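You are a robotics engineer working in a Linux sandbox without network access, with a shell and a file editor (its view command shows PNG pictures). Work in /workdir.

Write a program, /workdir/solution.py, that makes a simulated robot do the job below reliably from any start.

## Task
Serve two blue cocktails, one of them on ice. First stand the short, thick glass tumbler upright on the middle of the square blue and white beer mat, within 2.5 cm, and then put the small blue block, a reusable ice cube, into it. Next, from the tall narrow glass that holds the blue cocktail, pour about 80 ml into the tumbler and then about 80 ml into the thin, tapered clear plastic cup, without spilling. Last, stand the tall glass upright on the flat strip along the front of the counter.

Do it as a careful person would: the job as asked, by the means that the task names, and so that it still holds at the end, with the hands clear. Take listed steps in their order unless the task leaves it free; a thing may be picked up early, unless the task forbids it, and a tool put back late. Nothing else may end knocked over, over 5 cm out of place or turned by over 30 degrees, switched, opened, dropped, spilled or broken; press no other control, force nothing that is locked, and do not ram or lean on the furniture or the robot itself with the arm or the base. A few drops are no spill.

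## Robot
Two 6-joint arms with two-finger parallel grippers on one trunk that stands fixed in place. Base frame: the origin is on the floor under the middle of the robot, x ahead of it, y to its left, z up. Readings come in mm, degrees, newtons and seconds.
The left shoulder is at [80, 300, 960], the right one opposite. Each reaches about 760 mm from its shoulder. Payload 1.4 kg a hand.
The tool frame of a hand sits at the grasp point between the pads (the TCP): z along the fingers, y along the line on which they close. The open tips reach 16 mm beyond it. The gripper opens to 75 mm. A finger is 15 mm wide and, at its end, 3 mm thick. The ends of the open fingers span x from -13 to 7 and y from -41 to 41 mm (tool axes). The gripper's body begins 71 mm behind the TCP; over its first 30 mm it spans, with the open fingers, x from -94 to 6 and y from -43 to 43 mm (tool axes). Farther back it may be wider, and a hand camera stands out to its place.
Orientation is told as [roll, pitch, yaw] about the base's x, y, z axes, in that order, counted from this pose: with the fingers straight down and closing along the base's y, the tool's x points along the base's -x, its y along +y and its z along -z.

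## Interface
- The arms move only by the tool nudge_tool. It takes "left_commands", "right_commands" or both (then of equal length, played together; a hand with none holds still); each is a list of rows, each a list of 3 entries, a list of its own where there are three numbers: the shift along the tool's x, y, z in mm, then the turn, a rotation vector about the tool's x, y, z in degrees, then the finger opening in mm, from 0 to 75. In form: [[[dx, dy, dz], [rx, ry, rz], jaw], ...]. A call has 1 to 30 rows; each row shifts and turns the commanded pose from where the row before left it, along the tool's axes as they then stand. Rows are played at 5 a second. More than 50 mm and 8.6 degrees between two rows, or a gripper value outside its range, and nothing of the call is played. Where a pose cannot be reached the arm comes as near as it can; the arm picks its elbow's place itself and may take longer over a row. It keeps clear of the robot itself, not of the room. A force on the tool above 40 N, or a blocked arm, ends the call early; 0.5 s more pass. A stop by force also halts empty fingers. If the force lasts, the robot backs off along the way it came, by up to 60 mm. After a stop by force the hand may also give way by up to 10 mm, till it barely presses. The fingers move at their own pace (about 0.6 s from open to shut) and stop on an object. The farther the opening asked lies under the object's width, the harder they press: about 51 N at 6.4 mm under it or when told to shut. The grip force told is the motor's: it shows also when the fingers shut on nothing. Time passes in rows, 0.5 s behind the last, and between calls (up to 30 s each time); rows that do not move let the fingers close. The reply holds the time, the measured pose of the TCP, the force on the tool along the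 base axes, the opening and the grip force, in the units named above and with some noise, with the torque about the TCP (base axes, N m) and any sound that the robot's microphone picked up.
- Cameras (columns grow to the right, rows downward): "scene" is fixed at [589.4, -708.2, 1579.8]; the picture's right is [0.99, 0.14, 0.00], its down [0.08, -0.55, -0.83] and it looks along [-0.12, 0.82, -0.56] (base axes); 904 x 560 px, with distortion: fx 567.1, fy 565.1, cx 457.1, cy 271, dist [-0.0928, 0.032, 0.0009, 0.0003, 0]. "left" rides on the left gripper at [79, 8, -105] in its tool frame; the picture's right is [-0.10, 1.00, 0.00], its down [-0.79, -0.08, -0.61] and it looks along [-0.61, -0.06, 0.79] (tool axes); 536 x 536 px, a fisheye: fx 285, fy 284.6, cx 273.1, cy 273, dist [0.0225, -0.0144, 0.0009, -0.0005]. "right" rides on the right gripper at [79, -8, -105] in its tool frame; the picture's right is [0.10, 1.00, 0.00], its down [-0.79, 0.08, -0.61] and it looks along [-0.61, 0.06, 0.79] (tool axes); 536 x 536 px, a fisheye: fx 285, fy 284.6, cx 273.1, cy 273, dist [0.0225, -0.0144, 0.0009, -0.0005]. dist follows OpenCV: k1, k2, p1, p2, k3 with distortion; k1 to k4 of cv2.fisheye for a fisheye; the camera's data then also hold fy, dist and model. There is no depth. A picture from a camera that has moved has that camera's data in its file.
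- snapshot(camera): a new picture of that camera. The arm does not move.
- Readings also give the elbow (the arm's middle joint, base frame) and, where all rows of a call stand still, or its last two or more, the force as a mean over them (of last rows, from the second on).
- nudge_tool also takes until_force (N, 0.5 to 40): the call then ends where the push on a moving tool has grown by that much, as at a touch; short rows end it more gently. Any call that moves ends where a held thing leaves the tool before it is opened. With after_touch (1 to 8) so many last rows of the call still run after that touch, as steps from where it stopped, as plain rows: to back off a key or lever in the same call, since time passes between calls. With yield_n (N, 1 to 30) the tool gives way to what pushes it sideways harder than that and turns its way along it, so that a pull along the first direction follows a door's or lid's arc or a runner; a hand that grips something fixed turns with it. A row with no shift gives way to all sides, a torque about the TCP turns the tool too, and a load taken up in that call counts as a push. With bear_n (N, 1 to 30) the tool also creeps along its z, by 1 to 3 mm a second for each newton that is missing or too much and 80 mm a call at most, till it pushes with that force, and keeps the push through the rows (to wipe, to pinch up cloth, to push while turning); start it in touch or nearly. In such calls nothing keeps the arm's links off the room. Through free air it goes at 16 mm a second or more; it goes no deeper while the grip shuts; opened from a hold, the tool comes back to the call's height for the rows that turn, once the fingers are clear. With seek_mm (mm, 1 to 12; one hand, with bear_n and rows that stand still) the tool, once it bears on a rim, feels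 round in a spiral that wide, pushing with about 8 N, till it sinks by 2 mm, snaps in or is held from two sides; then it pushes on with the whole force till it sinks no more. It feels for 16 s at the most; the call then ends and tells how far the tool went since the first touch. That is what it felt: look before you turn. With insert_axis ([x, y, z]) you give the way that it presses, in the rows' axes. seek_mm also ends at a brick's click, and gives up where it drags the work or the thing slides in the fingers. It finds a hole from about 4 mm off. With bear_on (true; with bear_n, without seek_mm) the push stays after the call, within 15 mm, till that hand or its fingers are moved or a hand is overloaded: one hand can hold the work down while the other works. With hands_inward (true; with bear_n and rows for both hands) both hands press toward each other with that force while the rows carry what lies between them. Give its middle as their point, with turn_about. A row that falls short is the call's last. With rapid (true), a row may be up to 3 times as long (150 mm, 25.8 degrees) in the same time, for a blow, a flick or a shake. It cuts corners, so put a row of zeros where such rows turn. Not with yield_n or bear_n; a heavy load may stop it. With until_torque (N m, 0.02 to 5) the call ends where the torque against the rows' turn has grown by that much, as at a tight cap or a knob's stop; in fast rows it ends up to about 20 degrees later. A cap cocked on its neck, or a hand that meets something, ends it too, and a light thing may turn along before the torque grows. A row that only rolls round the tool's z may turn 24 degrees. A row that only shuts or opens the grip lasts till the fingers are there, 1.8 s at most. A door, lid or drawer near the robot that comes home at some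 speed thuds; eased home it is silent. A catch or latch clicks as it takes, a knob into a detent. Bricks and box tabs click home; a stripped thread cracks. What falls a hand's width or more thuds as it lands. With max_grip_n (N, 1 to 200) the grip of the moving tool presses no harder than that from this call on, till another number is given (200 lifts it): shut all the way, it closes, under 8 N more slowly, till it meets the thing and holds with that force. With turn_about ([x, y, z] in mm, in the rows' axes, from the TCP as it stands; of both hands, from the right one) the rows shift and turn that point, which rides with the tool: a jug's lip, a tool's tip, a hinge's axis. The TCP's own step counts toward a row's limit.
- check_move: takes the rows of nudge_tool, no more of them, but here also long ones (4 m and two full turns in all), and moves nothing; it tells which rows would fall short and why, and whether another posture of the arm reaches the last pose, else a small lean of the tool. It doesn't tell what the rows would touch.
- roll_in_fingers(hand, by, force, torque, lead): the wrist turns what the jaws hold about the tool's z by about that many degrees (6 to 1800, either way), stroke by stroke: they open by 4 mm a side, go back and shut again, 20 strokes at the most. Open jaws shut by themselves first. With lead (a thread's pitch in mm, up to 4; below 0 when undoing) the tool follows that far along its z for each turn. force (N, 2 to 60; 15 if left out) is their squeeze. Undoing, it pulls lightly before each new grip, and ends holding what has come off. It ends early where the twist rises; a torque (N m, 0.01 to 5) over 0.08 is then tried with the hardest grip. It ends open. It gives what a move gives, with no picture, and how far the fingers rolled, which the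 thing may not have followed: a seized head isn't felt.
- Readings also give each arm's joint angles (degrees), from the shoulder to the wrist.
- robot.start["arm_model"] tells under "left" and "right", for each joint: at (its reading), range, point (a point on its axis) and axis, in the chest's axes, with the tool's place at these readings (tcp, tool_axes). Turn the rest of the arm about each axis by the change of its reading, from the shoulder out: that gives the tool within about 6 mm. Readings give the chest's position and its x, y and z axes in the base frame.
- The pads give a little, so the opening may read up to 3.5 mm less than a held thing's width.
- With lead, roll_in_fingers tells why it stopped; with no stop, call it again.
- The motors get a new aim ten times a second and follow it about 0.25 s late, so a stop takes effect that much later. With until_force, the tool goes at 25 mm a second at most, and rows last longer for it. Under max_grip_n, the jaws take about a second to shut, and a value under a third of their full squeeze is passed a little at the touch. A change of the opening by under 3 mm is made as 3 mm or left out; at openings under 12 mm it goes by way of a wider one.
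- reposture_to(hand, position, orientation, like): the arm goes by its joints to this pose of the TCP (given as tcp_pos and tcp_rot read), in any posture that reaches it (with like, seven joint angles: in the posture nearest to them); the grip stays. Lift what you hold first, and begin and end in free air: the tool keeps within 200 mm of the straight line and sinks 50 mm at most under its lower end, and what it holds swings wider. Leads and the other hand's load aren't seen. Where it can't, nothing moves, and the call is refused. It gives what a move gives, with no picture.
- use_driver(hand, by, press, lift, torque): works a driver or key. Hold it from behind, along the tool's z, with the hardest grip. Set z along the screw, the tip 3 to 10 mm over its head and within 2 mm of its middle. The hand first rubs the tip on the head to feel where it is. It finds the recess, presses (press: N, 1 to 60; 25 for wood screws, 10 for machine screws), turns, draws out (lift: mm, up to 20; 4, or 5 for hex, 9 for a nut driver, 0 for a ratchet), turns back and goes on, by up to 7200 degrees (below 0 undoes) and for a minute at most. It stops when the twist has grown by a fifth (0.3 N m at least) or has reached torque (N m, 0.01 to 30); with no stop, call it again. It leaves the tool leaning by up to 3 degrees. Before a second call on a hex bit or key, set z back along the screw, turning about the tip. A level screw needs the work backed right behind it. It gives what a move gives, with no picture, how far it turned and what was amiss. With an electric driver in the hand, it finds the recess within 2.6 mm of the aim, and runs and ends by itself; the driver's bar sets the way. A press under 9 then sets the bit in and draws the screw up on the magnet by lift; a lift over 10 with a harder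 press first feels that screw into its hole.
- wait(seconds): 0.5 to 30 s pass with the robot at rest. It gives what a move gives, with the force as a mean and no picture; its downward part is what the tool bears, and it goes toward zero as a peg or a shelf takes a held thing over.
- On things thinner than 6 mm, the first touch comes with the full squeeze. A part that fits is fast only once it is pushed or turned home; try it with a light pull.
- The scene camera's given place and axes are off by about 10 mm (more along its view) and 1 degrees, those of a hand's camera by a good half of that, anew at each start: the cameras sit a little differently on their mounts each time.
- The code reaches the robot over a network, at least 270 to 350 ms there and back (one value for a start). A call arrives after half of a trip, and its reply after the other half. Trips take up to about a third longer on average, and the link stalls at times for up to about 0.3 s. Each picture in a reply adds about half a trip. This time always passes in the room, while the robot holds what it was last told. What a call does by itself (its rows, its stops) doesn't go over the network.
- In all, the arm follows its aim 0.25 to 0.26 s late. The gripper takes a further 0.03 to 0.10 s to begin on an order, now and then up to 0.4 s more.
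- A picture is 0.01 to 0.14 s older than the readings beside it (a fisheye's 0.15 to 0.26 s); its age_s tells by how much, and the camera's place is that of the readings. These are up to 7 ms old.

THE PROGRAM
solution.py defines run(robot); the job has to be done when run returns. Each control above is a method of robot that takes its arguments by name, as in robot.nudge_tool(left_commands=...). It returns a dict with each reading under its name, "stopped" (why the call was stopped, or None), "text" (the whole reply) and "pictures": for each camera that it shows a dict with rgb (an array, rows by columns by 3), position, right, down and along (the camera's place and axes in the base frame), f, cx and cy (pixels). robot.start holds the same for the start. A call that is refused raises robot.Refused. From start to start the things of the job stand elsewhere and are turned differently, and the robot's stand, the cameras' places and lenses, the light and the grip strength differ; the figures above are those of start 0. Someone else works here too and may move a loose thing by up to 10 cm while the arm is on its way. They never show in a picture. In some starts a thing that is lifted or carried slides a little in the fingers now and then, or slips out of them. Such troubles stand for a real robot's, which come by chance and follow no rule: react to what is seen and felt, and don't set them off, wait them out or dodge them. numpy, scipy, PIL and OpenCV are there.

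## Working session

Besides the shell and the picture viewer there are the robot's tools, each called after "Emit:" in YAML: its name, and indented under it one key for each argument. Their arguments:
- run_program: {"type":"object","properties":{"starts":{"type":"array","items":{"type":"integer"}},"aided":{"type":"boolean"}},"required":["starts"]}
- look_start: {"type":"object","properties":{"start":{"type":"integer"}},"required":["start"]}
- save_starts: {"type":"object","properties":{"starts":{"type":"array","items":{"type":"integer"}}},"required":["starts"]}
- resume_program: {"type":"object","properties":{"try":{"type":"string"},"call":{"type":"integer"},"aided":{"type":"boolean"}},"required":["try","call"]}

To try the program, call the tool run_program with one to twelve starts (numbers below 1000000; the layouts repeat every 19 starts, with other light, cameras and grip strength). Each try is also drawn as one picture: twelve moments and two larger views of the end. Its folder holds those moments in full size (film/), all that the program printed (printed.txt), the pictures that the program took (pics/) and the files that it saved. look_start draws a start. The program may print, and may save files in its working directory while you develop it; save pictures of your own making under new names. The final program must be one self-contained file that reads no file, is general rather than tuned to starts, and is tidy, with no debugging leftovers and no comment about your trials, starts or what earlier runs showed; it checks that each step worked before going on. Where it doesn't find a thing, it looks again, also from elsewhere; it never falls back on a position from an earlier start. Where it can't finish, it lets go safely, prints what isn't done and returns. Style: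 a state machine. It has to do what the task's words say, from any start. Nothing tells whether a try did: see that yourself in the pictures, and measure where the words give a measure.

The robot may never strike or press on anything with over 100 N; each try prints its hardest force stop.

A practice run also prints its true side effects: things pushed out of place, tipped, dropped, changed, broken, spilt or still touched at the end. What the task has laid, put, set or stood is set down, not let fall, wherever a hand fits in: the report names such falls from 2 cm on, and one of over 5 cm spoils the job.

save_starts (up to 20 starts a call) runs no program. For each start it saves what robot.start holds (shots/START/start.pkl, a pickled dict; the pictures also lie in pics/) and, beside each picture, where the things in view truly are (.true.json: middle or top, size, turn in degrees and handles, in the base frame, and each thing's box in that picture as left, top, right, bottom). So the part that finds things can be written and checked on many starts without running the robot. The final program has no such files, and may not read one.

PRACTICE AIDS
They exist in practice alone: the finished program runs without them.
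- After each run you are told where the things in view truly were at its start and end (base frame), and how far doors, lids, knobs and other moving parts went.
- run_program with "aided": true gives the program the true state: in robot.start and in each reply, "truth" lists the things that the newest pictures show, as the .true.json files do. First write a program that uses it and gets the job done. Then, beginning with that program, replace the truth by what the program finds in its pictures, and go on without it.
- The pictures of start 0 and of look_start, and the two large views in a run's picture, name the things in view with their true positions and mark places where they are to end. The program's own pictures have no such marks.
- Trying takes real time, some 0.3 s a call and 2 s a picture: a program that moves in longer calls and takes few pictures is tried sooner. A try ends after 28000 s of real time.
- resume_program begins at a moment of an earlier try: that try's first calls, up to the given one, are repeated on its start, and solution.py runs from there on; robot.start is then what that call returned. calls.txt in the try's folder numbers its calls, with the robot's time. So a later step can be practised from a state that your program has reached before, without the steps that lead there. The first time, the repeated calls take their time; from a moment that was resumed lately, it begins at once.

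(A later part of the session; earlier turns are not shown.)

```bash
cd /workdir && diff <(cat runs/014_start3002/solution.py) <(cat src/*.py) | head -400
```

```text
636a637,639
>     def slid(self):
>         return float(np.linalg.norm(self.foot - self.seat))
> 
700,701c703,704
<         load = self.load
<         return np.linalg.norm(load.foot - load.seat) > 18 or abs(self.width() - load.width) > min(0.3 * load.width, 4)
---
>         """Whether the load has slid far in the fingers or is about to slip off them."""
>         return self.load.slid() > 18 or abs(self.width() - self.load.width) > min(0.3 * self.load.width, 4)
999,1000c1002,1003
<     if name == "tumbler":   # pinched by its wall
<         azimuth, pitch, side = combinations(radial + np.arange(-60, 61, 12), (25, 35, 45, 52, 60), (-1, 1))
---
>     if name == "tumbler":   # pinched by its wall, which holds the better the steeper the fingers are
>         azimuth, pitch, side = combinations(radial + np.arange(-60, 61, 12), (25, 35, 44, 48, 51, 54, 57, 60), (-1, 1))
1050a1054,1055
>         if not len(feet):
>             return None, -np.inf
1220a1226,1232
> def floor_shows(hand):
>     """Whether the floor of the tall glass in a hand, from which levels are measured, lies well inside its pictures."""
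>     load, view = hand.load, hand.blank
>     edge = load.foot + load.axes @ wall(bearing((hand.mount[0] - load.foot) @ load.axes), GLASS_FLOOR)
>     return bool(view.sees(view.middle + 1.15 * (hand.pixels(edge) - view.middle)))
> 
> 
1553c1565
<         pose, comfort = self.planner.placing(hand, hand.load, spots) if len(spots) else (None, -np.inf)
---
>         pose, comfort = self.planner.placing(hand, hand.load, spots)
1565a1578,1582
>     def carry(self, name, spots):
>         """Moves a thing to the handiest of some spots."""
>         self.pick(name, lambda hand, load: self.planner.placing(hand, load, spots)[1])
>         self.stand_at(spots)
> 
1599,1600c1616,1617
<         self.lag = 1.8                              # tilt that a pour needs beyond the reckoned one
<         self.tipped = None                          # the tool's axes at the steepest of a pour not yet gauged
---
>         self.lag = 1.9                              # tilt that a pour needs beyond the reckoned one
>         self.tipped = None                          # the steepest tilt of a pour that is not yet gauged
1671,1676c1688,1700
<         """Picks a thing up; where that can't be done, first moves the tall glass away or the thing nearer."""
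<         crew, planner, places = self.crew, self.planner, self.world.places
<         crew.glance()
<         if planner.grasp(crew.hands, name, onward):
<             return crew.pick(name, onward)
<         spots = planner.free_spots(name, [self.strip - 40, self.strip], np.arange(-120, 121, 30))
---
>         """Picks a thing up or, where that can't be done, makes room for it."""
>         self.crew.glance()
>         if self.planner.grasp(self.crew.hands, name, onward):
>             self.crew.pick(name, onward)
>         else:
>             self.make_room(name, onward)
> 
>     def make_room(self, name, onward):
>         """Moves the tall glass away if that helps, or else the thing itself, if need be after its neighbour."""
>         hands, planner, places = self.crew.hands, self.planner, self.world.places
>         self.shifts += 1
>         if self.shifts > 4:
>             raise Setback(f"no room can be made for the {name}")
1679,1682c1703
<             if planner.grasp(crew.hands, name, onward):
<                 spots = planner.free_spots("glass", [self.strip], np.arange(-480, 121, 30))
<                 spots = spots[[min(flat_distance(spot, places[k]) for k in (name, "mat")) > 200 for spot in spots]]
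<                 name = "glass"
---
>             helps = planner.grasp(hands, name, onward)
1684,1688c1705,1720
<         self.shifts += 1
<         if not len(spots) or self.shifts > 4:
<             raise Setback(f"no room can be made with the {name}")
<         crew.pick(name, lambda hand, load: planner.placing(hand, load, spots)[1])
<         crew.stand_at(spots)
---
>             if helps:
>                 return self.move_away("glass", name)
>         if not planner.grasp(hands, name, lambda hand, load: planner.placing(hand, load, self.handy_spots(name))[1]):
>             others = places.keys() - {name, "mat", "cup", *["cube"] * self.iced}
>             self.move_away(min(others, key=lambda other: flat_distance(places[other], places[name])), name)
>         self.crew.carry(name, self.handy_spots(name))
> 
>     def handy_spots(self, name):
>         """Free places that both hands reach."""
>         return self.planner.free_spots(name, [self.strip - 40, self.strip], np.arange(-150, 151, 30))
> 
>     def move_away(self, name, other):
>         places = self.world.places
>         spots = self.planner.free_spots(name, [self.strip], np.arange(-480, 121 if name == "glass" else 361, 30))
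>         self.crew.carry(name, [spot for spot in spots
>                                if min(flat_distance(spot, places[k]) for k in (other, "mat")) > 200])
1782,1783c1814,1815
<         volume, hand, target = self.read_level(), self.crew.hand, self.pour.target
<         poured = self.tipped is not None
---
>         hand, target, poured = self.crew.hand, self.pour.target, self.tipped is not None
>         seat, volume = hand.load.axes, self.read_level()
1791,1792c1823,1825
<             lag = np.clip(hand.load.tilt(self.tipped) - brimming_tilt(volume), -3, 7)
<             self.lag = lag if self.volume - volume > 6 else max(lag, self.lag)
---
>             change = np.clip(self.tipped - brimming_tilt(volume), -3, 7) - self.lag
>             trust = 0.6 if np.linalg.norm(turn_vector(seat.T @ hand.load.axes)) < 1 else 0.2
>             self.lag += trust * (change if self.volume - volume > 6 else max(change, 0))
1796c1829,1831
<         return self.stand_glass if hand.holds_badly() else self.tip_glass
---
>         if hand.holds_badly() or (hand.load.slid() > 6 and not floor_shows(hand)):
>             return self.stand_glass
>         return self.tip_glass
1822,1823c1857,1858
<         left = min(self.volume, capacity(max(self.crew.hand.load.tilt(self.tipped) - self.lag, 1)))
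<         return (left - 28, self.volume + 12), left
---
>         left = min(self.volume, capacity(max(self.tipped - self.lag, 1)))
>         return (left - 35, self.volume + 12), left
1828c1863
<         portion = self.SERVING - served - (28 if served < 25 else 1)
---
>         portion = self.SERVING - served - (28 if served < 25 else 2)
1845c1880
<             self.tipped = hand.pose()[1]
---
>             self.tipped = hand.load.tilt(hand.pose()[1])
1887,1985d1921
< 
< 
< import pickle, time as _time, traceback
< LOG = []
< np.set_printoptions(precision=1, suppress=True, linewidth=200)
< NM = {'tumbler': 'tumbler', 'glass': 'tall glass', 'cup': 'plastic cup', 'mat': 'beer mat', 'cube': 'small block'}
< JOB = []
< class Rec:
<     def __init__(s, robot):
<         s.r = robot; s.start = robot.start; s.Refused = robot.Refused; s.tag = ''; s.truth = {}; s.n = 0; s.t = 0; s.stack = []
<         s.add('start', {}, robot.start)
<     def add(s, name, kw, r):
<         d = {k: (v if k != 'pictures' else {c: {a: b for a, b in pc.items() if a != 'rgb'} for c, pc in v.items()}) for k, v in r.items()}
<         d['call'] = name; d['kw'] = kw; d['tag'] = '/'.join(s.stack); d['n'] = s.n; s.t = r.get('time', s.t)
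<         if JOB:
<             d['hands'] = {h.name: dict(command=h.command, aim=h.aim, weight=h.weight, centre=h.centre, offsets=h.offsets.copy(), mount=h.mount, stated=h.stated_mount, trim=h.trim,
<                                        load=h.load and tuple(h.load), opening=h.opening) for h in JOB[0].crew.hands}
<             d['places'] = {k: v.copy() for k, v in JOB[0].world.places.items()}; d['scene'] = JOB[0].crew.scene.offsets.copy(); d['volume'] = JOB[0].volume
<         for t in r.get('truth', []):
<             o = s.truth.get(t['name'])
<             if o and JOB and t['name'] in NM.values() and flat_distance(o['centre'], t['centre']) > 8 and not any(h.load and NM[h.load.name] == t['name'] for h in JOB[0].crew.hands):
<                 say('  TRUTH moved', t['name'], np.array(o['centre']), '->', np.array(t['centre']))
<             s.truth[t['name']] = t
<         LOG.append(d)
<     def __getattr__(s, name):
<         def f(**kw):
<             s.n += 1; r = getattr(s.r, name)(**kw); s.add(name, kw, r)
<             if r.get('stopped'): say('STOPPED', r['stopped'])
<             for k in r:
<                 if 'sound' in k or 'hear' in k: say(k, r[k])
<             return r
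<         return f
< def say(*a):
<     print('#%d t%.0f' % (REC.n, REC.t), *a, file=NOTES, flush=True)
< def wrap(cls, name, after=None, loud=False):
<     f = getattr(cls, name)
<     def g(self, *a, **k):
<         REC.stack.append(name)
<         if loud: say('==' if cls is Job else '--', name, *[x for x in a if isinstance(x, (str, float))])
<         try:
<             r = f(self, *a, **k)
<         except Setback as e:
<             if not getattr(e, 'told', 0): say('SETBACK', e); e.told = 1
<             raise
<         finally:
<             REC.stack.pop()
<         if after: after(self, r, *a, **k)
<         return r
<     setattr(cls, name, g)
< def tru(name):
<     t = REC.truth.get(NM[name])
<     return np.array([t['centre'][0], t['centre'][1], t['foot_top_z'][0]]) if t else np.zeros(3)
< def a_absorb(w, r, view, name, s):
<     if not r: return say('  REJECTED', name, s.place, s.tilt, s.score)
<     say('  saw', getattr(view.eye, 'name', 'scene'), name, 'score %.2f' % s.score, 'z %.1f' % (s.place[2] - COUNTER - SHAPES[name].foot), 'tilt', s.tilt, 'd %.0f' % np.linalg.norm(view.position - s.place[:3]), 'map-true', (w.places[name][:3] - tru(name))[:2])
< def a_spot(c, r, view, name, S, least):
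<     if not r: say('  miss', getattr(view.eye, 'name', 'scene'), name, 'least', least, [('%.2f' % s.score, s.place[:2].round()) for s in S[:1]])
< def a_settle(h, r, *a, **k):
<     say('  settled', h.name, 'at', h.aim[0].round(), 'err', *h.error(), 'trim', h.trim)
< def a_pick(c, r, name, onward):
<     say('  holds', name, c.hand.name, 'pitch', c.hand.load.pitch, 'az %.0f' % (bearing(c.hand.aim[1][:, 1]) - 90), 'width', c.hand.load.width, c.hand.width(), 'foot', c.hand.load.foot, 'offsets', c.hand.offsets)
< def instrument(robot):
<     global REC, NOTES
<     NOTES = open('notes.txt', 'w'); REC = Rec(robot)
<     for n in 'prepare survey take_tumbler place_tumbler take_cube lower_cube check_ice take_glass aim_pour gauge_glass tip_glass stand_glass finish recover give_up'.split(): wrap(Job, n, loud=True)
<     wrap(Map, 'absorb', a_absorb); wrap(Crew, 'accept', a_spot); wrap(Hand, 'settle', a_settle); wrap(Crew, 'pick', a_pick, True)
<     for n in 'search inspect stand_at let_go'.split(): wrap(Crew, n, loud=True)
<     wrap(Hand, 'calibrate', lambda h, r: say('  mount', h.name, r, h.mount[0] - h.stated_mount[0]))
<     wrap(Hand, 'grip', lambda h, r, o: say('  grip', o, '->', r, 'err', *h.error()))
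<     for cls, n, f in EXTRA: wrap(cls, n, f)
<     job = Job(REC); JOB.append(job)
<     return job
< EXTRA = [
<     (Job, 'gauge_glass', lambda j, r, *a: say('  GAUGE', 'V %.1f' % j.volume, j.served, 'lag %.2f' % j.lag)),
<     (CloseUp, 'volume', lambda c, r, *a: say('  level', r, 'bounds', a[2], 'expected', a[3])),
<     (CloseUp, 'locate', lambda c, r, *a: say('  located %.2f' % r[1], 'shift', r[0].foot - a[0].foot, 'grip %.1f' % (-r[0].foot @ r[0].axes[:, 2]), 'lean', r[0].lean())),
<     (Job, 'tip_glass', lambda j, r, *a: say('  TIP had %.2f' % j.crew.hand.load.tilt(j.tipped), 'plan', j.pour.direction - j.pour.azimuth, j.pour.azimuth)),
<     (Job, 'room_for_fingers', lambda j, r, *a: say('  depth', r)),
<     (Job, 'check_ice', lambda j, r, *a: say('  iced', j.iced)),
<     (Crew, 'last_look', lambda c, r, n: say('  last look', n, r if r is None else (r - c.world.places[n])[:2])),
< ]
< def _seat(f):
<     def g(view, load):
<         l, s = f(view, load); say('  seat', load.name, '%.2f' % s, 'shift', l.foot - load.foot, 'slid %.1f' % np.linalg.norm(l.foot - l.seat), 'lean', l.lean()); return l, s
<     return g
< for _k in list(SEATS): SEATS[_k] = _seat(SEATS[_k])
< def finish_log():
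<     pickle.dump(LOG, open('log.pkl', 'wb'))
<     if JOB: say('END', JOB[0].served, JOB[0].volume)
< 
< 
< def run(robot):
<     job = instrument(robot); Job.SETBACKS = 4; Job.STEPS = 55
<     try:
<         job.run()
<     except Exception:
<         traceback.print_exc(); say(traceback.format_exc())
<     finally:
<         finish_log()
```

```bash
cd /workdir && cat src/j_crew.py src/h_plan.py src/g_map.py
```

```text
# ---------------------------------------------------------------- looking, taking and setting down

class Crew:
    """The two hands and the scene camera, with what they do for more than one step of the job."""

    HELD_WIDTHS = {"tumbler": (SHUT, 14.0), "cube": (39.0, 50.0), "glass": (55.0, 67.0)}
    FAINT, CLEAR = 0.55, 0.72   # how well a thing must show where it is expected, and elsewhere

    def __init__(self, robot):
        self.hands = [Hand(robot, "left", 1), Hand(robot, "right", -1)]
        self.scene = SceneCamera(robot)
        self.world = Map([self.scene, *self.hands])
        self.planner = Planner(self.world)
        self.hand = self.hands[1]   # the one at work; the other is parked
        self.weights = {name: shape.weight for name, shape in SHAPES.items()}
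        self.origin = None          # where its load stood

    # -- going about

    @staticmethod
    def rest(hand):
        return np.array([311.0, 367.0 * hand.side, 1075.0]), attitude(15 * hand.side, 25)

    def go(self, pose):
        hand = self.hand
        if np.linalg.norm(pose[0] - hand.aim[0]) + 100 * np.linalg.norm(pose[1] - hand.aim[1]) < 0.5:
            return
        if hand.load:
            hand.move(self.planner.route(hand, pose), 110.0, 25.0, weight=self.weights[hand.load.name])
            self.check_hold()
        else:
            hand.move(self.planner.route(hand, pose), 170.0, 35.0, weight=0.0, trim=np.zeros(6))

    def park(self):
        self.go(self.rest(self.hand))

    def use(self, hand):
        if hand is not self.hand:
            self.park()
            self.hand = hand

    # -- looking

    def sightings(self, view, name, region, expected=None):
        """Where a thing may show in a region of a view, the likeliest first, but not where another one stands."""
        places, shape, clean = self.world.places, SHAPES[name], copy.copy(view)
        others = places.keys() - {name, "mat"}
        clean.usable = view.usable.copy()
        for other in others - {"cube"}:
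            ring = view.project(places[other][:3] + SHAPES[other].outline(None)[0])
            cv2.polylines(clean.usable, [np.rint(ring).astype(np.int32)], True, 0, 5)
            if name == "mat":
                clean.hide(view.project(places[other][:3] + 0.9 * SHAPES[other].hull()), 0)

        def has_room(place):
            return all(flat_distance(place, places[k]) > shape.radius + SHAPES[k].radius - 22 for k in others)

        lifts, leeway = (shape.lifts, 30) if view.fisheye else ((0,), 55 if shape.height < 50 else 35)
        return [sighting for sighting in find(clean, shape, region, lifts, leeway, expected)
                if name == "mat" or has_room(sighting.place)]

    def accept(self, view, name, sightings, least):
        """Enters the first sighting on the map that shows well enough and can be true. Returns whether one did."""
        return any(sighting.score >= least and self.world.absorb(view, name, sighting) for sighting in sightings)

    def spot(self, view, name, region, least, expected=None):
        return self.accept(view, name, self.sightings(view, name, region, expected), least)

    def update(self, view, name):
        """Seeks a thing where the map has it, then farther off. Returns whether it was found."""
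        place = self.world.places[name].copy()
        return (self.spot(view, name, around(place, min(25 + 2 * self.world.doubt(name), 70)), self.FAINT, place)
                or self.spot(view, name, around(place, 130), self.CLEAR))

    def glance(self):
        """Brings the map up to date from the scene camera. The cup is too faint for that."""
        view = self.scene.look()
        for name in SHAPES:
            if name != "cup" and name in self.world.places:
                self.update(view, name)
            elif name != "cup" and name not in self.world.confirmed:
                self.spot(view, name, WORK_AREA, 0.6)
        return view

    def observe(self, wanted=None):
        """Takes a picture with the hand at work and notes all that shows well. Returns it and the names found."""
        hand, world, found = self.hand, self.world, set()
        world.loosen(hand, 0.12)
        view = hand.look()
        position, axes = hand.pose()
        for name in [name for name in SHAPES if name in world.places]:
            shape = SHAPES[name]
            share, distance, slope = self.planner.sights(hand, position[None], axes[None], name, world.places[name])
            shows = share > 0.6 and distance < shape.farthest_view - 10 and slope > shape.lowest_view
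            if (shows or name == wanted) and self.update(view, name):
                found.add(name)
        world.confirmed |= found
        return view, found

    def inspect(self, name, near):
        """Looks at a thing from about a pose and, if it doesn't show, again from elsewhere. Returns the view."""
        for higher in (0, 70, 140):
            pose, cost = self.planner.vantage(self.hand, name, self.world.places[name], raised(near, higher))
            if cost < np.inf:
                self.go(pose)
                view, found = self.observe(name)
                if name in found:
                    return view
            self.glance()
        self.world.forget(name)
        raise Setback(f"the {name} can't be seen where it stood")

    def close_in(self, name, near):
        """Looks at a thing from about the pose that near() gives for it, till it is found where it was."""
        for _ in range(4):
            before = self.world.top(name)
            view = self.inspect(name, near())
            if flat_distance(before, self.world.top(name)) < 25:
                return view
        raise Setback(f"the {name} doesn't stay put")

    def search(self, name, scene):
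        """Looks for a thing from above: where the map has it, where the scene camera suggests, then all over."""
        shape, world, looked = SHAPES[name], self.world, []
        level = COUNTER + shape.foot
        guesses = [world.places[name].copy()] if name in world.places else []
        guesses += shape.candidates(scene, WORK_AREA, np.array([level]), 3)
        guesses += list(np.stack(combinations((690, 480), (-200, 0, 200, -400, 400), [level], [0]), 1))
        for guess in guesses:
            if all(flat_distance(guess, done) > 70 for done in looked):
                looked.append(guess)
                if self.look_for(name, guess):
                    world.confirmed.add(name)
                    return
        raise Setback(f"the {name} can't be found")

    def look_for(self, name, guess):
        """Looks towards a place, and again from elsewhere while a thing shows faintly. Returns whether it is found."""
        for higher in (0, 50, 50):
            options = [(*self.planner.vantage(hand, name, guess, raised(hand.aim, higher)), hand)
                       for hand in ([self.hand] if self.hand.load else self.hands)]
            pose, cost, hand = min(options, key=lambda option: option[1] + (option[2] is not self.hand))
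            if cost == np.inf:
                break
            self.use(hand)
            self.go(pose)
            view, found = self.observe()
            if name in found:
                return True
            self.world.forget(name)
            sightings = self.sightings(view, name, WORK_AREA)
            if self.accept(view, name, sightings, self.CLEAR):
                return True
            if not sightings or sightings[0].score < self.FAINT:
                break
            guess = np.r_[sightings[0].place[:2], guess[2], sightings[0].place[3]]
        return False

    # -- taking and setting down

    def check_hold(self):
        if self.hand.lost_load():
            raise Setback(f"the {self.hand.load.name} slipped out")

    def find_seat(self, view):
        """Notes how the load sits in the fingers, from a view of the hand's camera. Returns whether it showed."""
        hand = self.hand
        load, score = SEATS[hand.load.name](hand.masked(hand.in_tool_axes(view), hand.width(), None), hand.load)
        if score > 0.53:
            hand.load, hand.centre = load, load.centre()
        return score > 0.53

    def choose_grasp(self, hands, name, onward):
        grasp = self.planner.grasp(hands, name, onward)
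        if not grasp:
            raise Setback(f"the {name} can't be taken")
        return grasp

    def last_look(self, name):
        """Where a thing just before the open fingers stands, or None if it isn't about where the map has it."""
        hand, place = self.hand, self.world.places[name]
        if name == "glass":
            view, (position, axes) = hand.in_tool_axes(hand.look()), hand.pose()
            load = Load(name, (place[:3] - position) @ axes, axes.T, GLASS_PITCH)
            load, score = CloseUp(view).locate(load, np.array([4, 6, 6, 2, 2.0]))
            seen = position + axes @ (load.foot + GLASS_GRIP * load.axes[:, 2])
            return np.r_[seen[:2], place[2:]] if score > 0.52 else None
        view, found = self.observe()
        if name not in found and fit(view, SHAPES[name], self.world.places[name]).score < 0.4:
            return None
        return self.world.places[name]

    def approach(self, name, onward):
        """Brings a hand to where it is ready to take a thing, and makes sure of the thing. Returns the grasp."""
        def ready():
            grasp = self.choose_grasp(self.hands, name, onward)
            self.use(grasp.hand)
            grasp.hand.grip(OPENINGS[name])
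            return grasp.ready

        for _ in range(3):
            self.close_in(name, ready)
            grasp, planned = self.choose_grasp([self.hand], name, onward), self.world.top(name)
            self.go(grasp.ready)
            self.hand.settle()
            place = self.last_look(name)
            if place is not None and flat_distance(place, planned) < 12:
                self.world.places[name] = place
                return grasp._replace(pose=(grasp.pose[0] + self.world.top(name) - planned, grasp.pose[1]))
        raise Setback(f"the {name} doesn't show before the fingers")

    def pick(self, name, onward):
        """Takes a thing and lifts it, with a grasp from which the job can go on (see Planner.grasp)."""
        grasp, world = self.approach(name, onward), self.world
        hand, (narrowest, widest) = grasp.hand, self.HELD_WIDTHS[name]
        try:
            hand.move([grasp.pose], speed=60.0)
            hand.settle(tries=2)
            position, axes = hand.pose()
            width = hand.grip(0.0)
            if not narrowest < width < widest:
                raise Setback(f"the fingers missed the {name}")
        except Setback:
            hand.grip(OPENINGS[name])
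            hand.move([grasp.ready], speed=60.0)
            raise
        foot = (world.places[name][:3] - position) @ axes
        foot[1] = grasp.load.foot[1]
        hand.load = grasp.load._replace(foot=foot, width=width, seat=foot)
        hand.centre = hand.load.centre()
        self.origin = world.places.pop(name)[:3]
        world.loosen(hand, 0.2)
        hand.move([raised(grasp.pose, LIFT)], speed=30.0, weight=self.weights[name])
        self.check_hold()
        self.find_seat(hand.look())
        if hand.holds_badly():
            self.let_go((self.origin - axes @ hand.load.foot, axes))
            raise Setback(f"the {name} slid in the fingers")
        hand.settle(4.0, 2.0, tries=2)

    def stand_at(self, spots, least=0.0):
        """Stands the load on the handiest of some spots, if that is comfortable enough."""
        hand = self.hand
        pose, comfort = self.planner.placing(hand, hand.load, spots)
        if comfort < least:
            raise Setback(f"there is no place for the {hand.load.name}")
        spot = pose[0] + pose[1] @ hand.load.foot
        self.go(raised(pose, LIFT))
        self.find_seat(hand.look())
        axes = hand.load.upright(bearing(pose[1][:, 1]) - 90)
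        pose = spot - axes @ hand.load.foot, axes
        for height, tries in ((LIFT, 2), (6, 1)):
            hand.move([raised(pose, height)], speed=40.0)
            hand.settle(3.0, 1.5, tries)
        self.let_go(pose)

    def carry(self, name, spots):
        """Moves a thing to the handiest of some spots."""
        self.pick(name, lambda hand, load: self.planner.placing(hand, load, spots)[1])
        self.stand_at(spots)

    def let_go(self, pose):
        """Lowers the load onto the counter, on which it stands at this pose of the tool, opens and draws back."""
        hand, name = self.hand, self.hand.load.name
        hand.move([raised(pose, -6)], speed=15.0, weight=0.0, trim=np.zeros(6))
        self.check_hold()
        position, axes = hand.pose()
        hand.grip(OPENINGS[name])
        self.world.put(name, np.r_[position + axes @ hand.load.foot, bearing(axes @ hand.load.axes[:, 0])], 6.0)
        self.unload()
        hand.move([(position, axes), (position + retreat(name, axes), axes)], speed=60.0)

    def unload(self):
        self.hand.load = None
        self.world.loosen(self.hand, 0.2)


# ---------------------------------------------------------------- planning

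GLASS_PITCH, GLASS_GRIP = 75.0, 88.0   # the tool's pitch on the tall glass, and the height at which it takes it
WEDGE = 17.5                           # the pitch at which a finger's two edges slope alike
LIFT = 30.0
OPENINGS = {"tumbler": 36.0, "cube": 62.0, "glass": 75.0}


class Grasp(NamedTuple):
    merit: float
    hand: Hand
    pose: tuple
    ready: tuple   # the pose from which it is approached
    load: Load


class Pour(NamedTuple):
    """A way to tip the tall glass over a vessel."""
    target: str
    rim: np.ndarray    # the middle of its rim when this was planned
    direction: float   # the bearing in which the glass tips
    azimuth: float     # the fingers' bearing while it is upright
    back: float        # how far it is drawn in while it is upright, to spare the arm's reach

    def holds(self, world):
        return flat_distance(self.rim, world.top(self.target)) < 25

    def poses(self, world, load, tilts):
        """The tool's poses for some tilts. The lip stays short of the vessel's middle and clear of its rim."""
        rim, ahead, angles = world.top(self.target), heading(self.direction), np.radians(tilts)
        forward = np.interp(tilts, [0, 42], [-75, -11])
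        height = np.maximum(np.interp(tilts, [0, 42, 55, 70, 80], [195, 58, 44, 33, 28]),
                            COUNTER + 25 + GLASS.height * np.cos(angles) - rim[2])
        upright = load.upright(self.azimuth)
        lip = load.foot + GLASS.height * load.axes[:, 2] + GLASS.ring * ahead @ upright
        axes = Rotation.from_rotvec(angles[:, None] * np.cross(UP, ahead)).as_matrix() @ upright
        drawn_in = np.interp(tilts, [0, 30], [self.back, 0])[:, None] * heading(self.azimuth)
        return rim + forward[:, None] * ahead + height[:, None] * UP - drawn_in - axes @ lip, axes


def retreat(name, axes):
    """The way from a grasp to where the open fingers are well clear of the thing."""
< truncated lines 322-361 >
...ositions, axes, load) - 2, (clearance - 6) / 2), 10)

    def grasp(self, hands, name, onward):
        """The best grasp on a thing, or None. onward(hand, load) tells how comfortably the job can go on from it."""
        place, opening, best, known = self.world.places[name], OPENINGS[name], None, {}
        for hand in hands:
            positions, axes, pitches = grasp_poses(name, place, bearing(place[:3] - hand.arm.base))
            ready = positions + retreat(name, axes)
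            comforts = np.min([self.comfort(hand, at, axes, opening, ignore=[name]) for at in (positions, ready)], 0)
            for i in np.flatnonzero(comforts > 0):
                load = Load(name, (place[:3] - positions[i]) @ axes[i], axes[i].T @ turn([0, 0, place[3]]), pitches[i])
                kind = (hand.name, *np.round(load.foot))
                if kind not in known:
                    known[kind] = onward(hand, load)
                comfort = min(comforts[i], known[kind], hand.ease(positions[i] + LIFT * UP, axes[i], load) - 2)
                swing = np.linalg.norm(turn_vector(hand.aim[1].T @ axes[i]))
                merit = min(comfort, 6) + 0.2 * comfort - 0.2 * pitches[i] - 0.02 * swing
                if comfort > 0 and (best is None or merit > best.merit):
                    best = Grasp(merit, hand, (positions[i], axes[i]), (ready[i], axes[i]), load)
        return best

    def placing(self, hand, load, feet, ignore=()):
        """The best pose for standing a load with its foot at one of `feet`, and how comfortable that is."""
        if not len(feet):
            return None, -np.inf
        which, swing = combinations(np.arange(len(feet)), np.arange(-70, 71, 7))
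        feet, ignore = np.array(feet)[which.astype(int)], [load.name, *ignore]
        axes = load.upright(bearing(feet - hand.arm.base) + swing)
        positions, opening = feet - axes @ load.foot, OPENINGS[load.name]
        comforts = np.min([self.comfort(hand, positions, axes, opening, load, ignore, standing=True),
                           self.comfort(hand, positions + LIFT * UP, axes, opening, load, ignore, standing=True),
                           self.comfort(hand, positions + retreat(load.name, axes), axes, opening, None, ignore)], 0)
        turning = np.abs((bearing(axes[..., 1]) - bearing(hand.aim[1][:, 1]) + 180) % 360 - 180)
        i = np.argmax(comforts - 0.02 * np.abs(swing) - 0.02 * turning
                      - 0.01 * np.linalg.norm(positions - hand.aim[0], axis=1))
        return (positions[i], axes[i]), comforts[i]

    def free_spots(self, name, xs, ys):
        """The places of a grid on the counter where a thing would stand well clear of the others and the mat."""
        spots = np.stack(combinations(xs, ys, [COUNTER]), 1)
        gaps = np.minimum(self.world.gaps(spots, [name]),
                          np.linalg.norm(spots - self.world.places["mat"][:3], axis=1) - MAT.radius + 20)
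        return spots[gaps > SHAPES[name].radius + 45]

    def pour(self, hand, load, target):
        """The best way to pour into a vessel, and how comfortable that is."""
        rim, tilts, best = self.world.top(target), np.array([0, 15, 30, 42, 55, 70, 84]), None
        radial, back = bearing(rim - hand.arm.base), np.clip(flat_distance(rim, hand.arm.base) - 510, 0, 130)
        for swing, aside in zip(*combinations(np.arange(-60, 61, 10), (-76, -68, -60, 60, 68, 76))):
            pour = Pour(target, rim, radial + swing + aside, radial + swing, back)
            positions, axes = pour.poses(self.world, load, tilts)
            comfort = hand.ease(positions, axes, load).min() - 2
            if comfort > 0:
                others = self.clearance(hand, positions, axes, 62, load, ["glass", target])
                comfort = min(comfort, 10, (others.min() - 6) / 2)
            merit = comfort - 0.02 * abs(swing) - 0.1 * abs(abs(aside) - 66)
            if best is None or (comfort > 0, merit) > (best[2] > 0, best[0]):
                best = merit, pour, comfort
        return best[1:]

    def above(self, hand, pose, by):
        """A pose some way above another, drawn in or out as far as the arm's reach demands."""
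        shifts = np.array([0, -30, 30, -60, 60, -90, -120])
        positions = pose[0] + by * UP + shifts[:, None] * heading(bearing(pose[0] - hand.arm.base))
        comforts = self.comfort(hand, positions, np.tile(pose[1], (len(shifts), 1, 1)), hand.opening, hand.load)
        return positions[np.argmax(np.minimum(comforts, 2))], pose[1]

    def sights(self, hand, positions, axes, name, place):
        """For many poses of a hand: the share of a thing's outline in its camera's sight, how far and how steeply."""
        shape, frame = SHAPES[name], turn([0, 0, place[3]])
        eyes = positions + axes @ hand.mount[0]
        points = posed(shape.outline((eyes[0] - place[:3]) @ frame)[0][::5], place[:3], frame)
        pixels, view = hand.pixels((points - positions[:, None]) @ axes), hand.blank
        seen = hand.masked(view, hand.opening, hand.load).sees(pixels)
        seen &= view.sees(pixels + 0.1 * (pixels - view.middle))
        lines = points[:, None] + np.linspace(0.1, 0.9, 7)[:, None] * (eyes[:, None] - points)[:, :, None]
        seen &= self.world.gaps(lines, [name]).min(-1) > -6
        rays = eyes - place[:3] - shape.height * UP
        distances = np.linalg.norm(rays, axis=1)
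        return seen.mean(1), distances, np.degrees(np.arcsin(rays[:, 2] / distances))

    def vantage(self, hand, name, place, near, count=1200):
        """A pose, `near` itself if that will do, from which the hand's camera shows a thing well, and its cost."""
        shape, draw = SHAPES[name], RANDOM.uniform
        azimuth = bearing(place[:3] - hand.arm.base) + draw(-45, 45, count)
        if hand.load:   # the camera looks up from under the fingers, so a hand that is nearly level has to nod
            axes = hand.load.upright(azimuth) @ turn([0, max(hand.load.pitch - 55, 0), 0])
        else:
            axes = attitude(azimuth, draw(15, 65, count))
        steep = np.radians(draw(shape.lowest_view + 4, 65, count))[:, None]
        away = np.sin(steep) * UP - np.cos(steep) * heading(azimuth + draw(-40, 40, count))
        eyes = place[:3] + shape.height * UP + draw(150, shape.farthest_view - 40, count)[:, None] * away
        positions = eyes - axes @ hand.mount[0]
        positions, axes = np.concatenate([[near[0]], positions]), np.concatenate([[near[1]], axes])
        reached = hand.ease(positions, axes, hand.load) > 2
        if not reached.any():
            return None, np.inf
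        positions, axes = positions[reached], axes[reached]
        travel = np.linalg.norm(positions - near[0], axis=1) / 120 + np.linalg.norm(axes - near[1], axis=(1, 2))
        comforts = self.comfort(hand, positions, axes, hand.opening, hand.load)
        shares, distances, slopes = self.sights(hand, positions, axes, name, place)
        costs = (travel + np.maximum(distances - 220, 0) / 50 + np.maximum(shape.lowest_view + 12 - slopes, 0) / 6
                 + 7 * (1 - shares) - (comforts + 3 * (travel == 0)) / 4)
        costs[(comforts < 5 * (travel > 0)) | (shares < 0.65) | (slopes < shape.lowest_view)
              | (distances > shape.farthest_view - 30)] = np.inf
        i = np.argmin(costs)
        return (positions[i], axes[i]), costs[i]

    def route(self, hand, goal, count=150):
        """Poses that lead the hand to `goal` within its reach and with room to spare."""
        start, draw = hand.aim, RANDOM.uniform
        frames = blend([start, goal], np.array([0.0, 1.0]), np.linspace(0, 1, 101))[1]
        marks = np.linspace(0, 3, 31)
        mixing = np.stack([np.interp(marks, np.arange(4), corner) for corner in np.eye(4)], 1)
        best = -np.inf, None
        for boldness in (0.0, 0.5, 1.0, 1.0, 1.5):
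            n = count if boldness else 1
            shares = np.stack([np.zeros(n), draw(0, 0.4, n), draw(0.6, 1, n), np.ones(n)], 1)
            corners = start[0] + shares[..., None] * (goal[0] - start[0])
            outward = unit((corners[:, 1:3] - hand.arm.base) * [1, 1, 0])
            corners[:, 1:3] += boldness * (draw(-10, 170, (n, 2, 1)) * UP + draw(-140, 60, (n, 2, 1)) * outward
                                           + draw(-50, 50, (n, 2, 1)) * np.cross(UP, outward))
            shares[:, 1:3] = np.clip(shares[:, 1:3] + boldness * draw(-0.4, 0.4, (n, 2)), 0, 1)
            positions, axes = mixing @ corners, frames[np.rint(100 * shares @ mixing.T).astype(int)]
            eases = hand.ease(positions, axes, hand.load)
            lengths = np.linalg.norm(np.diff(corners, axis=1), axis=2).sum(1)
            reached = np.flatnonzero(eases.min(1) > min(1.5, eases[0, 0], max(eases[0, -1], -1)) - 0.5)
            if not len(reached):
                continue
            clearances = self.clearance(hand, positions[reached], axes[reached], hand.opening, hand.load)
            ends = [np.minimum(clearances[:, [k]], 30) + 0.25 * np.linalg.norm(positions[reached] - pose[0], axis=2)
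                    for k, pose in ((0, start), (-1, goal))]
            shortfalls = (np.minimum(np.minimum(*ends), 30) - clearances).max(1)
            merits = -shortfalls - 0.015 * lengths[reached]
            k = np.argmax(merits)
            if merits[k] > best[0] and shortfalls[k] < 12:
                best = merits[k], [(positions[reached[k], j], axes[reached[k], j]) for j in (10, 20)]
                if shortfalls[k] < 3:
                    break
        if best[1] is None:
            raise Setback(f"the {hand.name} hand has no free way")
        return [*best[1], goal]


# ---------------------------------------------------------------- where things stand

class SceneCamera:
    """The fixed camera. Its offsets are a shift and a turn in its own axes."""

    doubt = np.diag([8.0, 8.0, 16.0, 0.7, 0.7, 0.7]) ** 2
    noise = np.array([2.0, 6.0, 30.0])   # beyond a fit's own: in any direction, along the ray, and in tilt

    def __init__(self, robot):
        self.robot, self.offsets = robot, np.zeros(6)

    def look(self):
        view = View(self.robot.snapshot(camera="scene")["pictures"]["scene"])
        view.eye, view.stated = self, (view.position, view.axes)
        view.position, view.axes = self.camera(view, self.offsets)
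        return view

    def camera(self, view, offsets):
        position, axes = view.stated
        return position + axes @ offsets[:3], axes @ turn(offsets[3:])

    def correct(self, offsets):
        self.offsets = offsets


class Map:
    """A Kalman filter over the things' places and the offsets of each camera or of the arm that bears it."""

    def __init__(self, eyes):
        self.eyes, self.places = eyes, {}
        self.confirmed = set()   # the things that a hand's camera has seen, also those in a hand
        self.covariance = block_diag(*(eye.doubt for eye in eyes), np.eye(2 * len(SHAPES)))
        sizes = [len(eye.doubt) for eye in eyes] + [2] * len(SHAPES)
        self.slots = dict(zip([*eyes, *SHAPES], np.split(np.arange(sum(sizes)), np.cumsum(sizes)[:-1])))

    def put(self, name, place, doubt):
        """Notes a thing's new place, known to about `doubt`."""
        slot = self.slots[name]
        self.covariance[slot] = self.covariance[:, slot] = 0
        self.covariance[slot, slot] = doubt ** 2
        self.places[name] = np.array([place[0], place[1], COUNTER + SHAPES[name].foot, place[3]])

    def forget(self, name):
        self.confirmed.discard(name)
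        self.places.pop(name, None)

    def doubt(self, name):
        slot = self.slots[name]
        return float(np.sqrt(self.covariance[slot, slot].max()))

    def loosen(self, eye, share):
        """Allows for an arm's offsets having changed with its posture or load."""
        self.covariance[np.ix_(self.slots[eye], self.slots[eye])] += share ** 2 * eye.doubt

    def absorb(self, view, name, sighting):
        """Takes a sighting in and corrects the view's pose. Returns False for a sighting that can't be true."""
        eye, hub = view.eye, SHAPES[name].height * UP
        position, axes = view.position, view.axes
        own = np.r_[self.slots[eye], self.slots[name]]
        ray = unit(sighting.place[:3] + hub - position)
        noise = sighting.covariance + block_diag(
            eye.noise[0] ** 2 * np.eye(3) + eye.noise[1] ** 2 * np.outer(ray, ray), eye.noise[2] ** 2 * np.eye(2))

        def seeming(change):
            true_position, true_axes = eye.camera(view, eye.offsets + change[:-2])
            skew = axes @ true_axes.T
            top = self.places[name][:3] + np.r_[change[-2:], 0] + hub
            return np.r_[position + skew @ (top - true_position) - hub, turn_vector(skew)[:2]]

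        before = dict(self.places), self.covariance.copy()
        for moved in (name not in self.places, True):
            if moved:
                self.put(name, sighting.place, 100.0)
            slope = np.zeros((5, len(self.covariance)))
            expected = seeming(np.zeros(len(own)))
            slope[:, own] = np.stack([(seeming(0.01 * e) - expected) / 0.01 for e in np.eye(len(own))], 1)
            surprise = np.r_[sighting.place[:3], sighting.tilt] - expected
            spread = slope @ self.covariance @ slope.T + noise
            if surprise @ np.linalg.solve(spread, surprise) < (40 if moved else 18):
                break
        else:
            self.places, self.covariance = before
            return False
        gain = self.covariance @ slope.T @ np.linalg.inv(spread)
        self.apply(gain @ surprise)
        self.covariance -= gain @ spread @ gain.T
        view.position, view.axes = eye.camera(view, eye.offsets)
        self.places[name][3] = sighting.place[3] + turn_vector(view.axes @ axes.T)[2]
        return True

    def apply(self, change):
        for eye in self.eyes:
            eye.correct(eye.offsets + change[self.slots[eye]])
        for name, place in self.places.items():
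            place[:2] += change[self.slots[name]]

    def top(self, name):
        return self.places[name][:3] + SHAPES[name].height * UP

    def floor(self):
        """The height above which it is safe to be anywhere, as a thing not yet seen may stand anywhere."""
        return COUNTER + max((shape.height for name, shape in SHAPES.items() if name not in self.confirmed), default=0)

    def gaps(self, points, ignore=()):
        """Distance of points from the things that stand on the counter."""
        gaps = np.full(points.shape[:-1], np.inf)
        for name in self.places.keys() - {"mat", *ignore}:
            x, y, z = self.top(name)
            aside = np.hypot(points[..., 0] - x, points[..., 1] - y) - SHAPES[name].radius - min(self.doubt(name), 15)
            above = points[..., 2] - z
            gap = np.where((aside > 0) & (above > 0), np.hypot(aside, above), np.maximum(aside, above))
            gaps = np.minimum(gaps, gap)
        return gaps
```

```bash
cd /workdir && cat dev/fake.py | head -150; cat dev/fuzz.py
```

```text
"""kinematic dry run without pictures: perception replaced by the truth"""
import sys; sys.path.insert(0,'/workdir/dev')
from truepose import *
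from scipy.spatial.transform import Rotation as Ro
def dry(s,rng=None,verbose=False):
    m=module(); d,T=shot(s); TR={n:tplace(T[NM[n]]) for n in m.SHAPES}
    if rng is not None:
        for _ in range(100):
            n=rng.choice(['mat','cube','glass','tumbler']); p=TR[n]+np.r_[rng.uniform(30,100)*m.heading(rng.uniform(0,360)),rng.uniform(0,90)]
            if TR['cup'][0]-295<p[0]<TR['cup'][0]-75 and all(m.flat_distance(p,TR[o])>m.SHAPES[n].radius+m.SHAPES[o].radius+15 for o in TR if o!=n): TR[n]=p; break
    class R:
        Refused=KeyError; start=d; t=0; pics=0; hold=0
        def __init__(s): s.r=dict(d); s.P={h:(np.array(d[h+'_tcp_pos']),Ro.from_euler('xyz',d[h+'_tcp_rot'],degrees=True).as_matrix()@m.FINGERS_DOWN) for h in('left','right')}
        def nudge_tool(s,**kw):
            (k,rows),=[(k,v) for k,v in kw.items() if k.endswith('commands')]; h=k[:-9]; p,A=s.P[h]; assert 1<=len(rows)<=30
            H=J.crew.hands[h=='right']
            for a,b,w in rows:
                assert np.linalg.norm(a)<50 and np.linalg.norm(b)<8.6,(a,b); p=p+A@a; A=A@m.turn(b)
                e=H.arm.ease(H.arm.posture(p,A)[0])
                if e<-3: print('   ease',s_,round(e,1),p)
            s.P[h]=p,A; s.t+=len(rows)*.2+.8; s.r=dict(s.r,stopped=None,time=s.t)
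            if H.load: p,A=H.arm.pose(H.arm.posture(p,A)[0]+H.arm.give(p,A,H.weight,H.centre))
            s.r[h+'_tcp_pos']=p; s.r[h+'_tcp_rot']=Ro.from_matrix(A@m.FINGERS_DOWN).as_euler('xyz',degrees=True)
            if w<1:
                if not H.load: n=min(('tumbler','cube','glass'),key=lambda n:np.linalg.norm(J.world.top(n)-p) if n in J.world.places else 1e9); s.hold={'tumbler':4,'cube':43,'glass':61}[n]
                w=s.hold
            s.r[h+'_grip_width']=w; return s.r
        def wait(s,seconds): s.t+=seconds; return s.r
    s_=s; r=R(); J=m.Job(r); W=J.world; states=[]
    def see(n):
        W.put(n,W.places.get(n,TR[n]),5)
    def glance(c):
        r.pics+=1
        for n in TR:
            if n!='cup' and n not in W.confirmed: see(n)
    def observe(c,wanted=None):
        r.pics+=1; f=set(); p,A=c.hand.pose()
        for n in list(W.places):
            a,b,e=c.planner.sights(c.hand,p[None],A[None],n,W.places[n])
            if n==wanted or a>.6 and b<450 and e>m.SHAPES[n].lowest_view: f.add(n); see(n)
            if n==wanted and verbose: print('   look',n,a,b,e)
        W.confirmed|=f; return None,f
    m.Crew.glance=glance; m.Crew.observe=observe; m.Hand.calibrate=lambda h:True; m.Hand.look=lambda h:None
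    m.Shape.candidates=lambda sh,*a:[TR[n] for n in TR if m.SHAPES[n] is sh]; m.Cube.candidates=m.Shape.candidates
    m.Crew.sightings=lambda *a:[]; m.Crew.accept=lambda c,v,n,*a:(see(n),True)[1]
    V=[200]; m.Crew.find_seat=lambda *a:True; m.Hand.in_tool_axes=lambda *a:None
    class CU:
        def __init__(s,v): pass
        def locate(s,l,*a): return l,1
        def volume(s,l,*a):
            if J.tipped is not None: V[0]=min(V[0],m.capacity(J.tipped-2.5))
            return V[0],1
    m.CloseUp=CU; m.fit=lambda *a:m.Sighting(0,0,0,1)
    def ice(j): j.iced=True; return j.choose()
    m.Job.check_ice=ice; SB=[]; rec=m.Job.recover
    m.Job.recover=lambda j:(SB.append(1),rec(j))[1]
    mv=m.Hand.move
    def mv2(h,*a,**k):
        mv(h,*a,**k); r.r[h.name+'_tcp_pos']=h.aim[0]; r.r[h.name+'_tcp_rot']=Ro.from_matrix(h.aim[1]@m.FINGERS_DOWN).as_euler('xyz',degrees=True)
    m.Hand.move=mv2
    pick=m.Crew.pick
    def pick2(c,n,o): pick(c,n,o); states.append('%s:%s%d'%(n,c.hand.name[0],c.hand.load.pitch))
    m.Crew.pick=pick2
    room=m.Job.room_for_fingers
    def room2(j,pose,o):
        x=room(j,pose,o); states.append('fall %d'%((pose[0]+pose[1]@j.crew.hand.load.foot)[2]-x-916)); return x
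    m.Job.room_for_fingers=room2
    t0=time.time(); J.run(); print(s,'t %.0f pics %d cpu %.1f'%(r.t,r.pics,time.time()-t0),states,'setbacks',len(SB),{k:round(v) for k,v in J.served.items()},{n:TR[n][:2].round().tolist() for n in TR} if SB else '')
if __name__=='__main__':
    seed=int(sys.argv[1])
    for s in [int(a) for a in sys.argv[2:]] or range(19): dry(s,np.random.default_rng(seed*100+s) if seed else None,len(sys.argv)>2)
"""dry run with injected troubles"""
import sys; sys.path.insert(0,'/workdir/dev')
from truepose import *
from scipy.spatial.transform import Rotation as Ro
import traceback,io,contextlib
def dry(s,seed,P=1.0):
    rng=np.random.default_rng(seed); m=module(); d,T=shot(s); TR={n:tplace(T[NM[n]]) for n in m.SHAPES}; ev=[]; S=dict(held=None,iced=False,V=200.,got={'tumbler':0,'cup':0})
    def chance(p,what):
        if rng.random()<p*P: ev.append(what); print('  !',what); return True
    def drop(H):
        n=S['held']; S['held']=None; p,A=H.pose(); f=p+A@H.load.foot if H.load else TR[n]
        if n=='cube' and m.flat_distance(f,TR['tumbler'])<20: S['iced']=True
        TR[n]=np.r_[f[:2],TR[n][2:]]
    class R:
        class Refused(Exception): pass
        start=d; t=0; hold=0
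        def __init__(s): s.r=dict(d); s.P={h:(np.array(d[h+'_tcp_pos']),Ro.from_euler('xyz',d[h+'_tcp_rot'],degrees=True).as_matrix()@m.FINGERS_DOWN) for h in('left','right')}
        def reposture_to(s,hand,position,orientation,like):
            s.P[hand]=np.array(position),Ro.from_euler('xyz',orientation,degrees=True).as_matrix()@m.FINGERS_DOWN; s.r=dict(s.r,stopped=None); return s.r
        def nudge_tool(s,**kw):
            (k,rows),=kw.items(); h=k[:-9]; p,A=s.P[h]; assert 1<=len(rows)<=30; H=J.crew.hands[h=='right']; stop=None
            if chance(.012,'stop'): rows=rows[:rng.integers(1,len(rows)+1)]; stop='blocked'
            for a,b,w in rows:
                assert np.linalg.norm(a)<50 and np.linalg.norm(b)<8.6,(a,b); p=p+A@a; A=A@m.turn(b)
            s.P[h]=p,A; s.t+=len(rows)*.2+.8; s.r=dict(s.r,stopped=stop,time=s.t)
            if H.load: p,A=H.arm.pose(H.arm.posture(p,A)[0]+H.arm.give(p,A,H.weight,H.centre))
            s.r[h+'_tcp_pos']=p; s.r[h+'_tcp_rot']=Ro.from_matrix(A@m.FINGERS_DOWN).as_euler('xyz',degrees=True)
            if w<1 and s.r[h+'_grip_width']>20 and not S['held']:
                n=min(('tumbler','cube','glass'),key=lambda n:np.linalg.norm(TR[n][:3]+(m.SHAPES[n].height-10-50*(n=='glass'))*m.UP-p))
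                if m.flat_distance(TR[n],p)<55 and not chance(.05,'miss'): S['held']=n; s.hold={'tumbler':6,'cube':43,'glass':61}[n]
            elif S['held'] and H is J.crew.hand and (w>1 or (H.pose()[0][2]<1030 or S['held']=='cube') and chance(.03,'slip '+S['held'])): drop(H)
            s.r[h+'_grip_width']=s.hold if S['held'] and H is J.crew.hand else w
            if not S['held'] and chance(.01,'moved'):
                for _ in range(100):
                    n=rng.choice(['mat','cube','glass','tumbler']); q=TR[n]+np.r_[rng.uniform(30,100)*m.heading(rng.uniform(0,360)),0]
                    if n=='mat' and m.flat_distance(TR[n],TR['tumbler'])<60 or m.flat_distance(TR[n],p)<130: continue
                    if TR['cup'][0]-295<q[0]<TR['cup'][0]-75 and all(m.flat_distance(q,TR[o])>m.SHAPES[n].radius+m.SHAPES[o].radius+15 for o in TR if o!=n): TR[n]=q; ev[-1]+=' '+n; break
            return s.r
        def wait(s,seconds): s.t+=seconds; return s.r
    r=R(); J=m.Job(r); W=J.world
    def spot(c,v,n,region,*a):
        if n==S['held'] or n=='cube' and S['iced'] or not np.all((region[0]<TR[n][:2])&(TR[n][:2]<region[1])): return []
        return [m.Sighting(TR[n],0,0,rng.choice([.3,.58]) if rng.random()<.3*P else .9)]
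    m.Map.absorb=lambda w,v,n,s:(w.put(n,s.place,5),True)[1]
    m.Crew.sightings=spot; m.Hand.calibrate=lambda h:True; m.Hand.look=lambda h:h.blank; m.SceneCamera.look=lambda s:None
    m.Shape.candidates=lambda sh,*a:[TR[n] for n in TR if m.SHAPES[n] is sh]; m.Cube.candidates=m.Shape.candidates
    def seat(c,v):
        if chance(.03,'slid '+c.hand.load.name) and c.hand.load.name=='glass': c.hand.load=c.hand.load._replace(foot=c.hand.load.foot-rng.uniform(5,30)*c.hand.load.axes[:,2])
        return rng.random()>.2*P
    m.Crew.find_seat=seat
    class CU:
        def __init__(s,v): pass
        def locate(s,l,*a): return l,float(m.flat_distance(TR['glass'],W.places['glass'])<15)
        def volume(s,l,*a): return S['V']+rng.normal()*2,float(rng.random()>.2*P)
    m.CloseUp=CU; m.fit=lambda *a:m.Sighting(0,0,0,1); m.sample=lambda *a:np.full(27,float(S['iced'])); m.View.project=lambda v,p:np.full(p.shape[:-1]+(2,),260.)
    mv=m.Hand.move
    def mv2(h,*a,**k):
        try: mv(h,*a,**k)
        finally:
            if S['held']=='glass' and h.load:
                v=min(S['V'],m.capacity(max(h.load.tilt(h.aim[1])-2.5,1)))
                if v<S['V']: S['got'][J.pour.target]+=S['V']-v; S['V']=v
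        r.r[h.name+'_tcp_pos']=h.aim[0]; r.r[h.name+'_tcp_rot']=Ro.from_matrix(h.aim[1]@m.FINGERS_DOWN).as_euler('xyz',degrees=True)
    m.Hand.move=mv2; steps=[]
    for n in 'prepare survey take_tumbler place_tumbler take_cube lower_cube check_ice take_glass aim_pour gauge_glass tip_glass stand_glass finish recover give_up'.split():
        setattr(m.Job,n,(lambda f,n:lambda j:(steps.append(n),print(n,*([round(S['V']),round(j.volume or 0),round(j.lag,1)] if n in('tip_glass','stand_glass') else [])),f(j))[2])(getattr(m.Job,n),n))
    out=io.StringIO()
    try:
        with contextlib.redirect_stdout(out): J.run()
    except Exception: print(s,seed,'CRASH',traceback.format_exc().splitlines()[-1],steps[-4:],ev[-3:],[l.split()[-1] for l in traceback.format_exc().splitlines() if 'built' in l])
    else:
        ok=S['iced'] and not S['held'] and m.flat_distance(TR['tumbler'],TR['mat'])<25 and all(68<v<95 for v in S['got'].values()) and 'Not done' not in out.getvalue()
        if not ok: print(s,seed,'FAIL',len(steps),S['iced'],S['held'],'%.0f'%m.flat_distance(TR['tumbler'],TR['mat']),{k:round(v) for k,v in S['got'].items()},'events',len(ev),'setbacks',out.getvalue().count('Setback'),[l[9:45] for l in out.getvalue().splitlines() if l.startswith('Setback')][-2:])
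    if os.environ.get('V'): print(out.getvalue().replace('\n','; ')[-700:],ev,{n:TR[n].round() for n in TR})
if __name__=='__main__':
    for seed in range(int(sys.argv[1]),int(sys.argv[2])): dry(seed%19,seed,float(os.environ.get('P',.6)))
```

```bash
cd /workdir && python3 - <<'E'
p='src/k_job.py'; s=open(p).read()
s=s.replace('''others = places.keys() - {name, "mat", "cup", *["cube"] * self.iced}''','''others = places.keys() - {name, "mat", "cup"}''')
open(p,'w').write(s)
E
cat src/*.py | awk 'length>120'; cd dev && grep -n "def module" -A12 truepose.py | head -30; timeout 550 python3 fake.py 0 | grep -v Poured
```

```text
0 t 232 pics 32 cpu 2.4 ['tumbler:l48', 'cube:l52', 'fall 28', 'glass:r75'] setbacks 0 {'tumbler': 76, 'cup': 78} 
1 t 226 pics 33 cpu 2.0 ['tumbler:r57', 'cube:r40', 'fall 23', 'glass:r75'] setbacks 0 {'tumbler': 76, 'cup': 78} 
2 t 251 pics 34 cpu 2.9 ['tumbler:r51', 'glass:r75', 'cube:r35', 'fall 21', 'glass:r75'] setbacks 0 {'tumbler': 76, 'cup': 78} 
3 t 212 pics 33 cpu 2.1 ['tumbler:r48', 'cube:r44', 'fall 24', 'glass:r75'] setbacks 0 {'tumbler': 76, 'cup': 78} 
4 t 224 pics 33 cpu 2.0 ['tumbler:r57', 'cube:r30', 'fall 19', 'glass:r75'] setbacks 0 {'tumbler': 76, 'cup': 78} 
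5 t 218 pics 32 cpu 2.2 ['tumbler:r54', 'cube:r24', 'fall 17', 'glass:r75'] setbacks 0 {'tumbler': 76, 'cup': 78} 
6 t 233 pics 32 cpu 2.2 ['tumbler:l60', 'cube:r56', 'fall 30', 'glass:r75'] setbacks 0 {'tumbler': 76, 'cup': 78} 
7 t 232 pics 33 cpu 2.4 ['tumbler:l44', 'cube:l44', 'fall 24', 'glass:r75'] setbacks 0 {'tumbler': 76, 'cup': 78} 
8 t 230 pics 32 cpu 2.2 ['tumbler:l51', 'cube:l52', 'fall 28', 'glass:r75'] setbacks 0 {'tumbler': 76, 'cup': 78} 
9 t 232 pics 32 cpu 2.4 ['tumbler:l48', 'cube:l56', 'fall 30', 'glass:r75'] setbacks 0 {'tumbler': 76, 'cup': 78} 
10 t 229 pics 32 cpu 2.2 ['tumbler:l44', 'cube:l35', 'fall 21', 'glass:r75'] setbacks 0 {'tumbler': 76, 'cup': 78} 
11 t 216 pics 32 cpu 2.4 ['tumbler:r48', 'cube:r48', 'fall 26', 'glass:r75'] setbacks 0 {'tumbler': 76, 'cup': 78} 
12 t 229 pics 32 cpu 2.7 ['tumbler:l48', 'cube:r30', 'fall 19', 'glass:r75'] setbacks 0 {'tumbler': 76, 'cup': 78} 
13 t 225 pics 32 cpu 2.3 ['tumbler:l48', 'cube:l35', 'fall 21', 'glass:r75'] setbacks 0 {'tumbler': 76, 'cup': 78} 
14 t 228 pics 33 cpu 2.4 ['tumbler:l44', 'cube:l48', 'fall 26', 'glass:r75'] setbacks 0 {'tumbler': 76, 'cup': 78} 
15 t 258 pics 34 cpu 2.6 ['tumbler:l51', 'glass:l75', 'cube:l52', 'fall 28', 'glass:r75'] setbacks 0 {'tumbler': 76, 'cup': 78} 
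16 t 235 pics 32 cpu 2.2 ['tumbler:l48', 'cube:r44', 'fall 24', 'glass:r75'] setbacks 0 {'tumbler': 76, 'cup': 78} 
17 t 221 pics 32 cpu 2.5 ['tumbler:r44', 'cube:r17', 'fall 15', 'glass:r75'] setbacks 0 {'tumbler': 76, 'cup': 78} 
18 t 211 pics 32 cpu 2.5 ['tumbler:r48', 'cube:r52', 'fall 28', 'glass:r75'] setbacks 0 {'tumbler': 76, 'cup': 78} 
```

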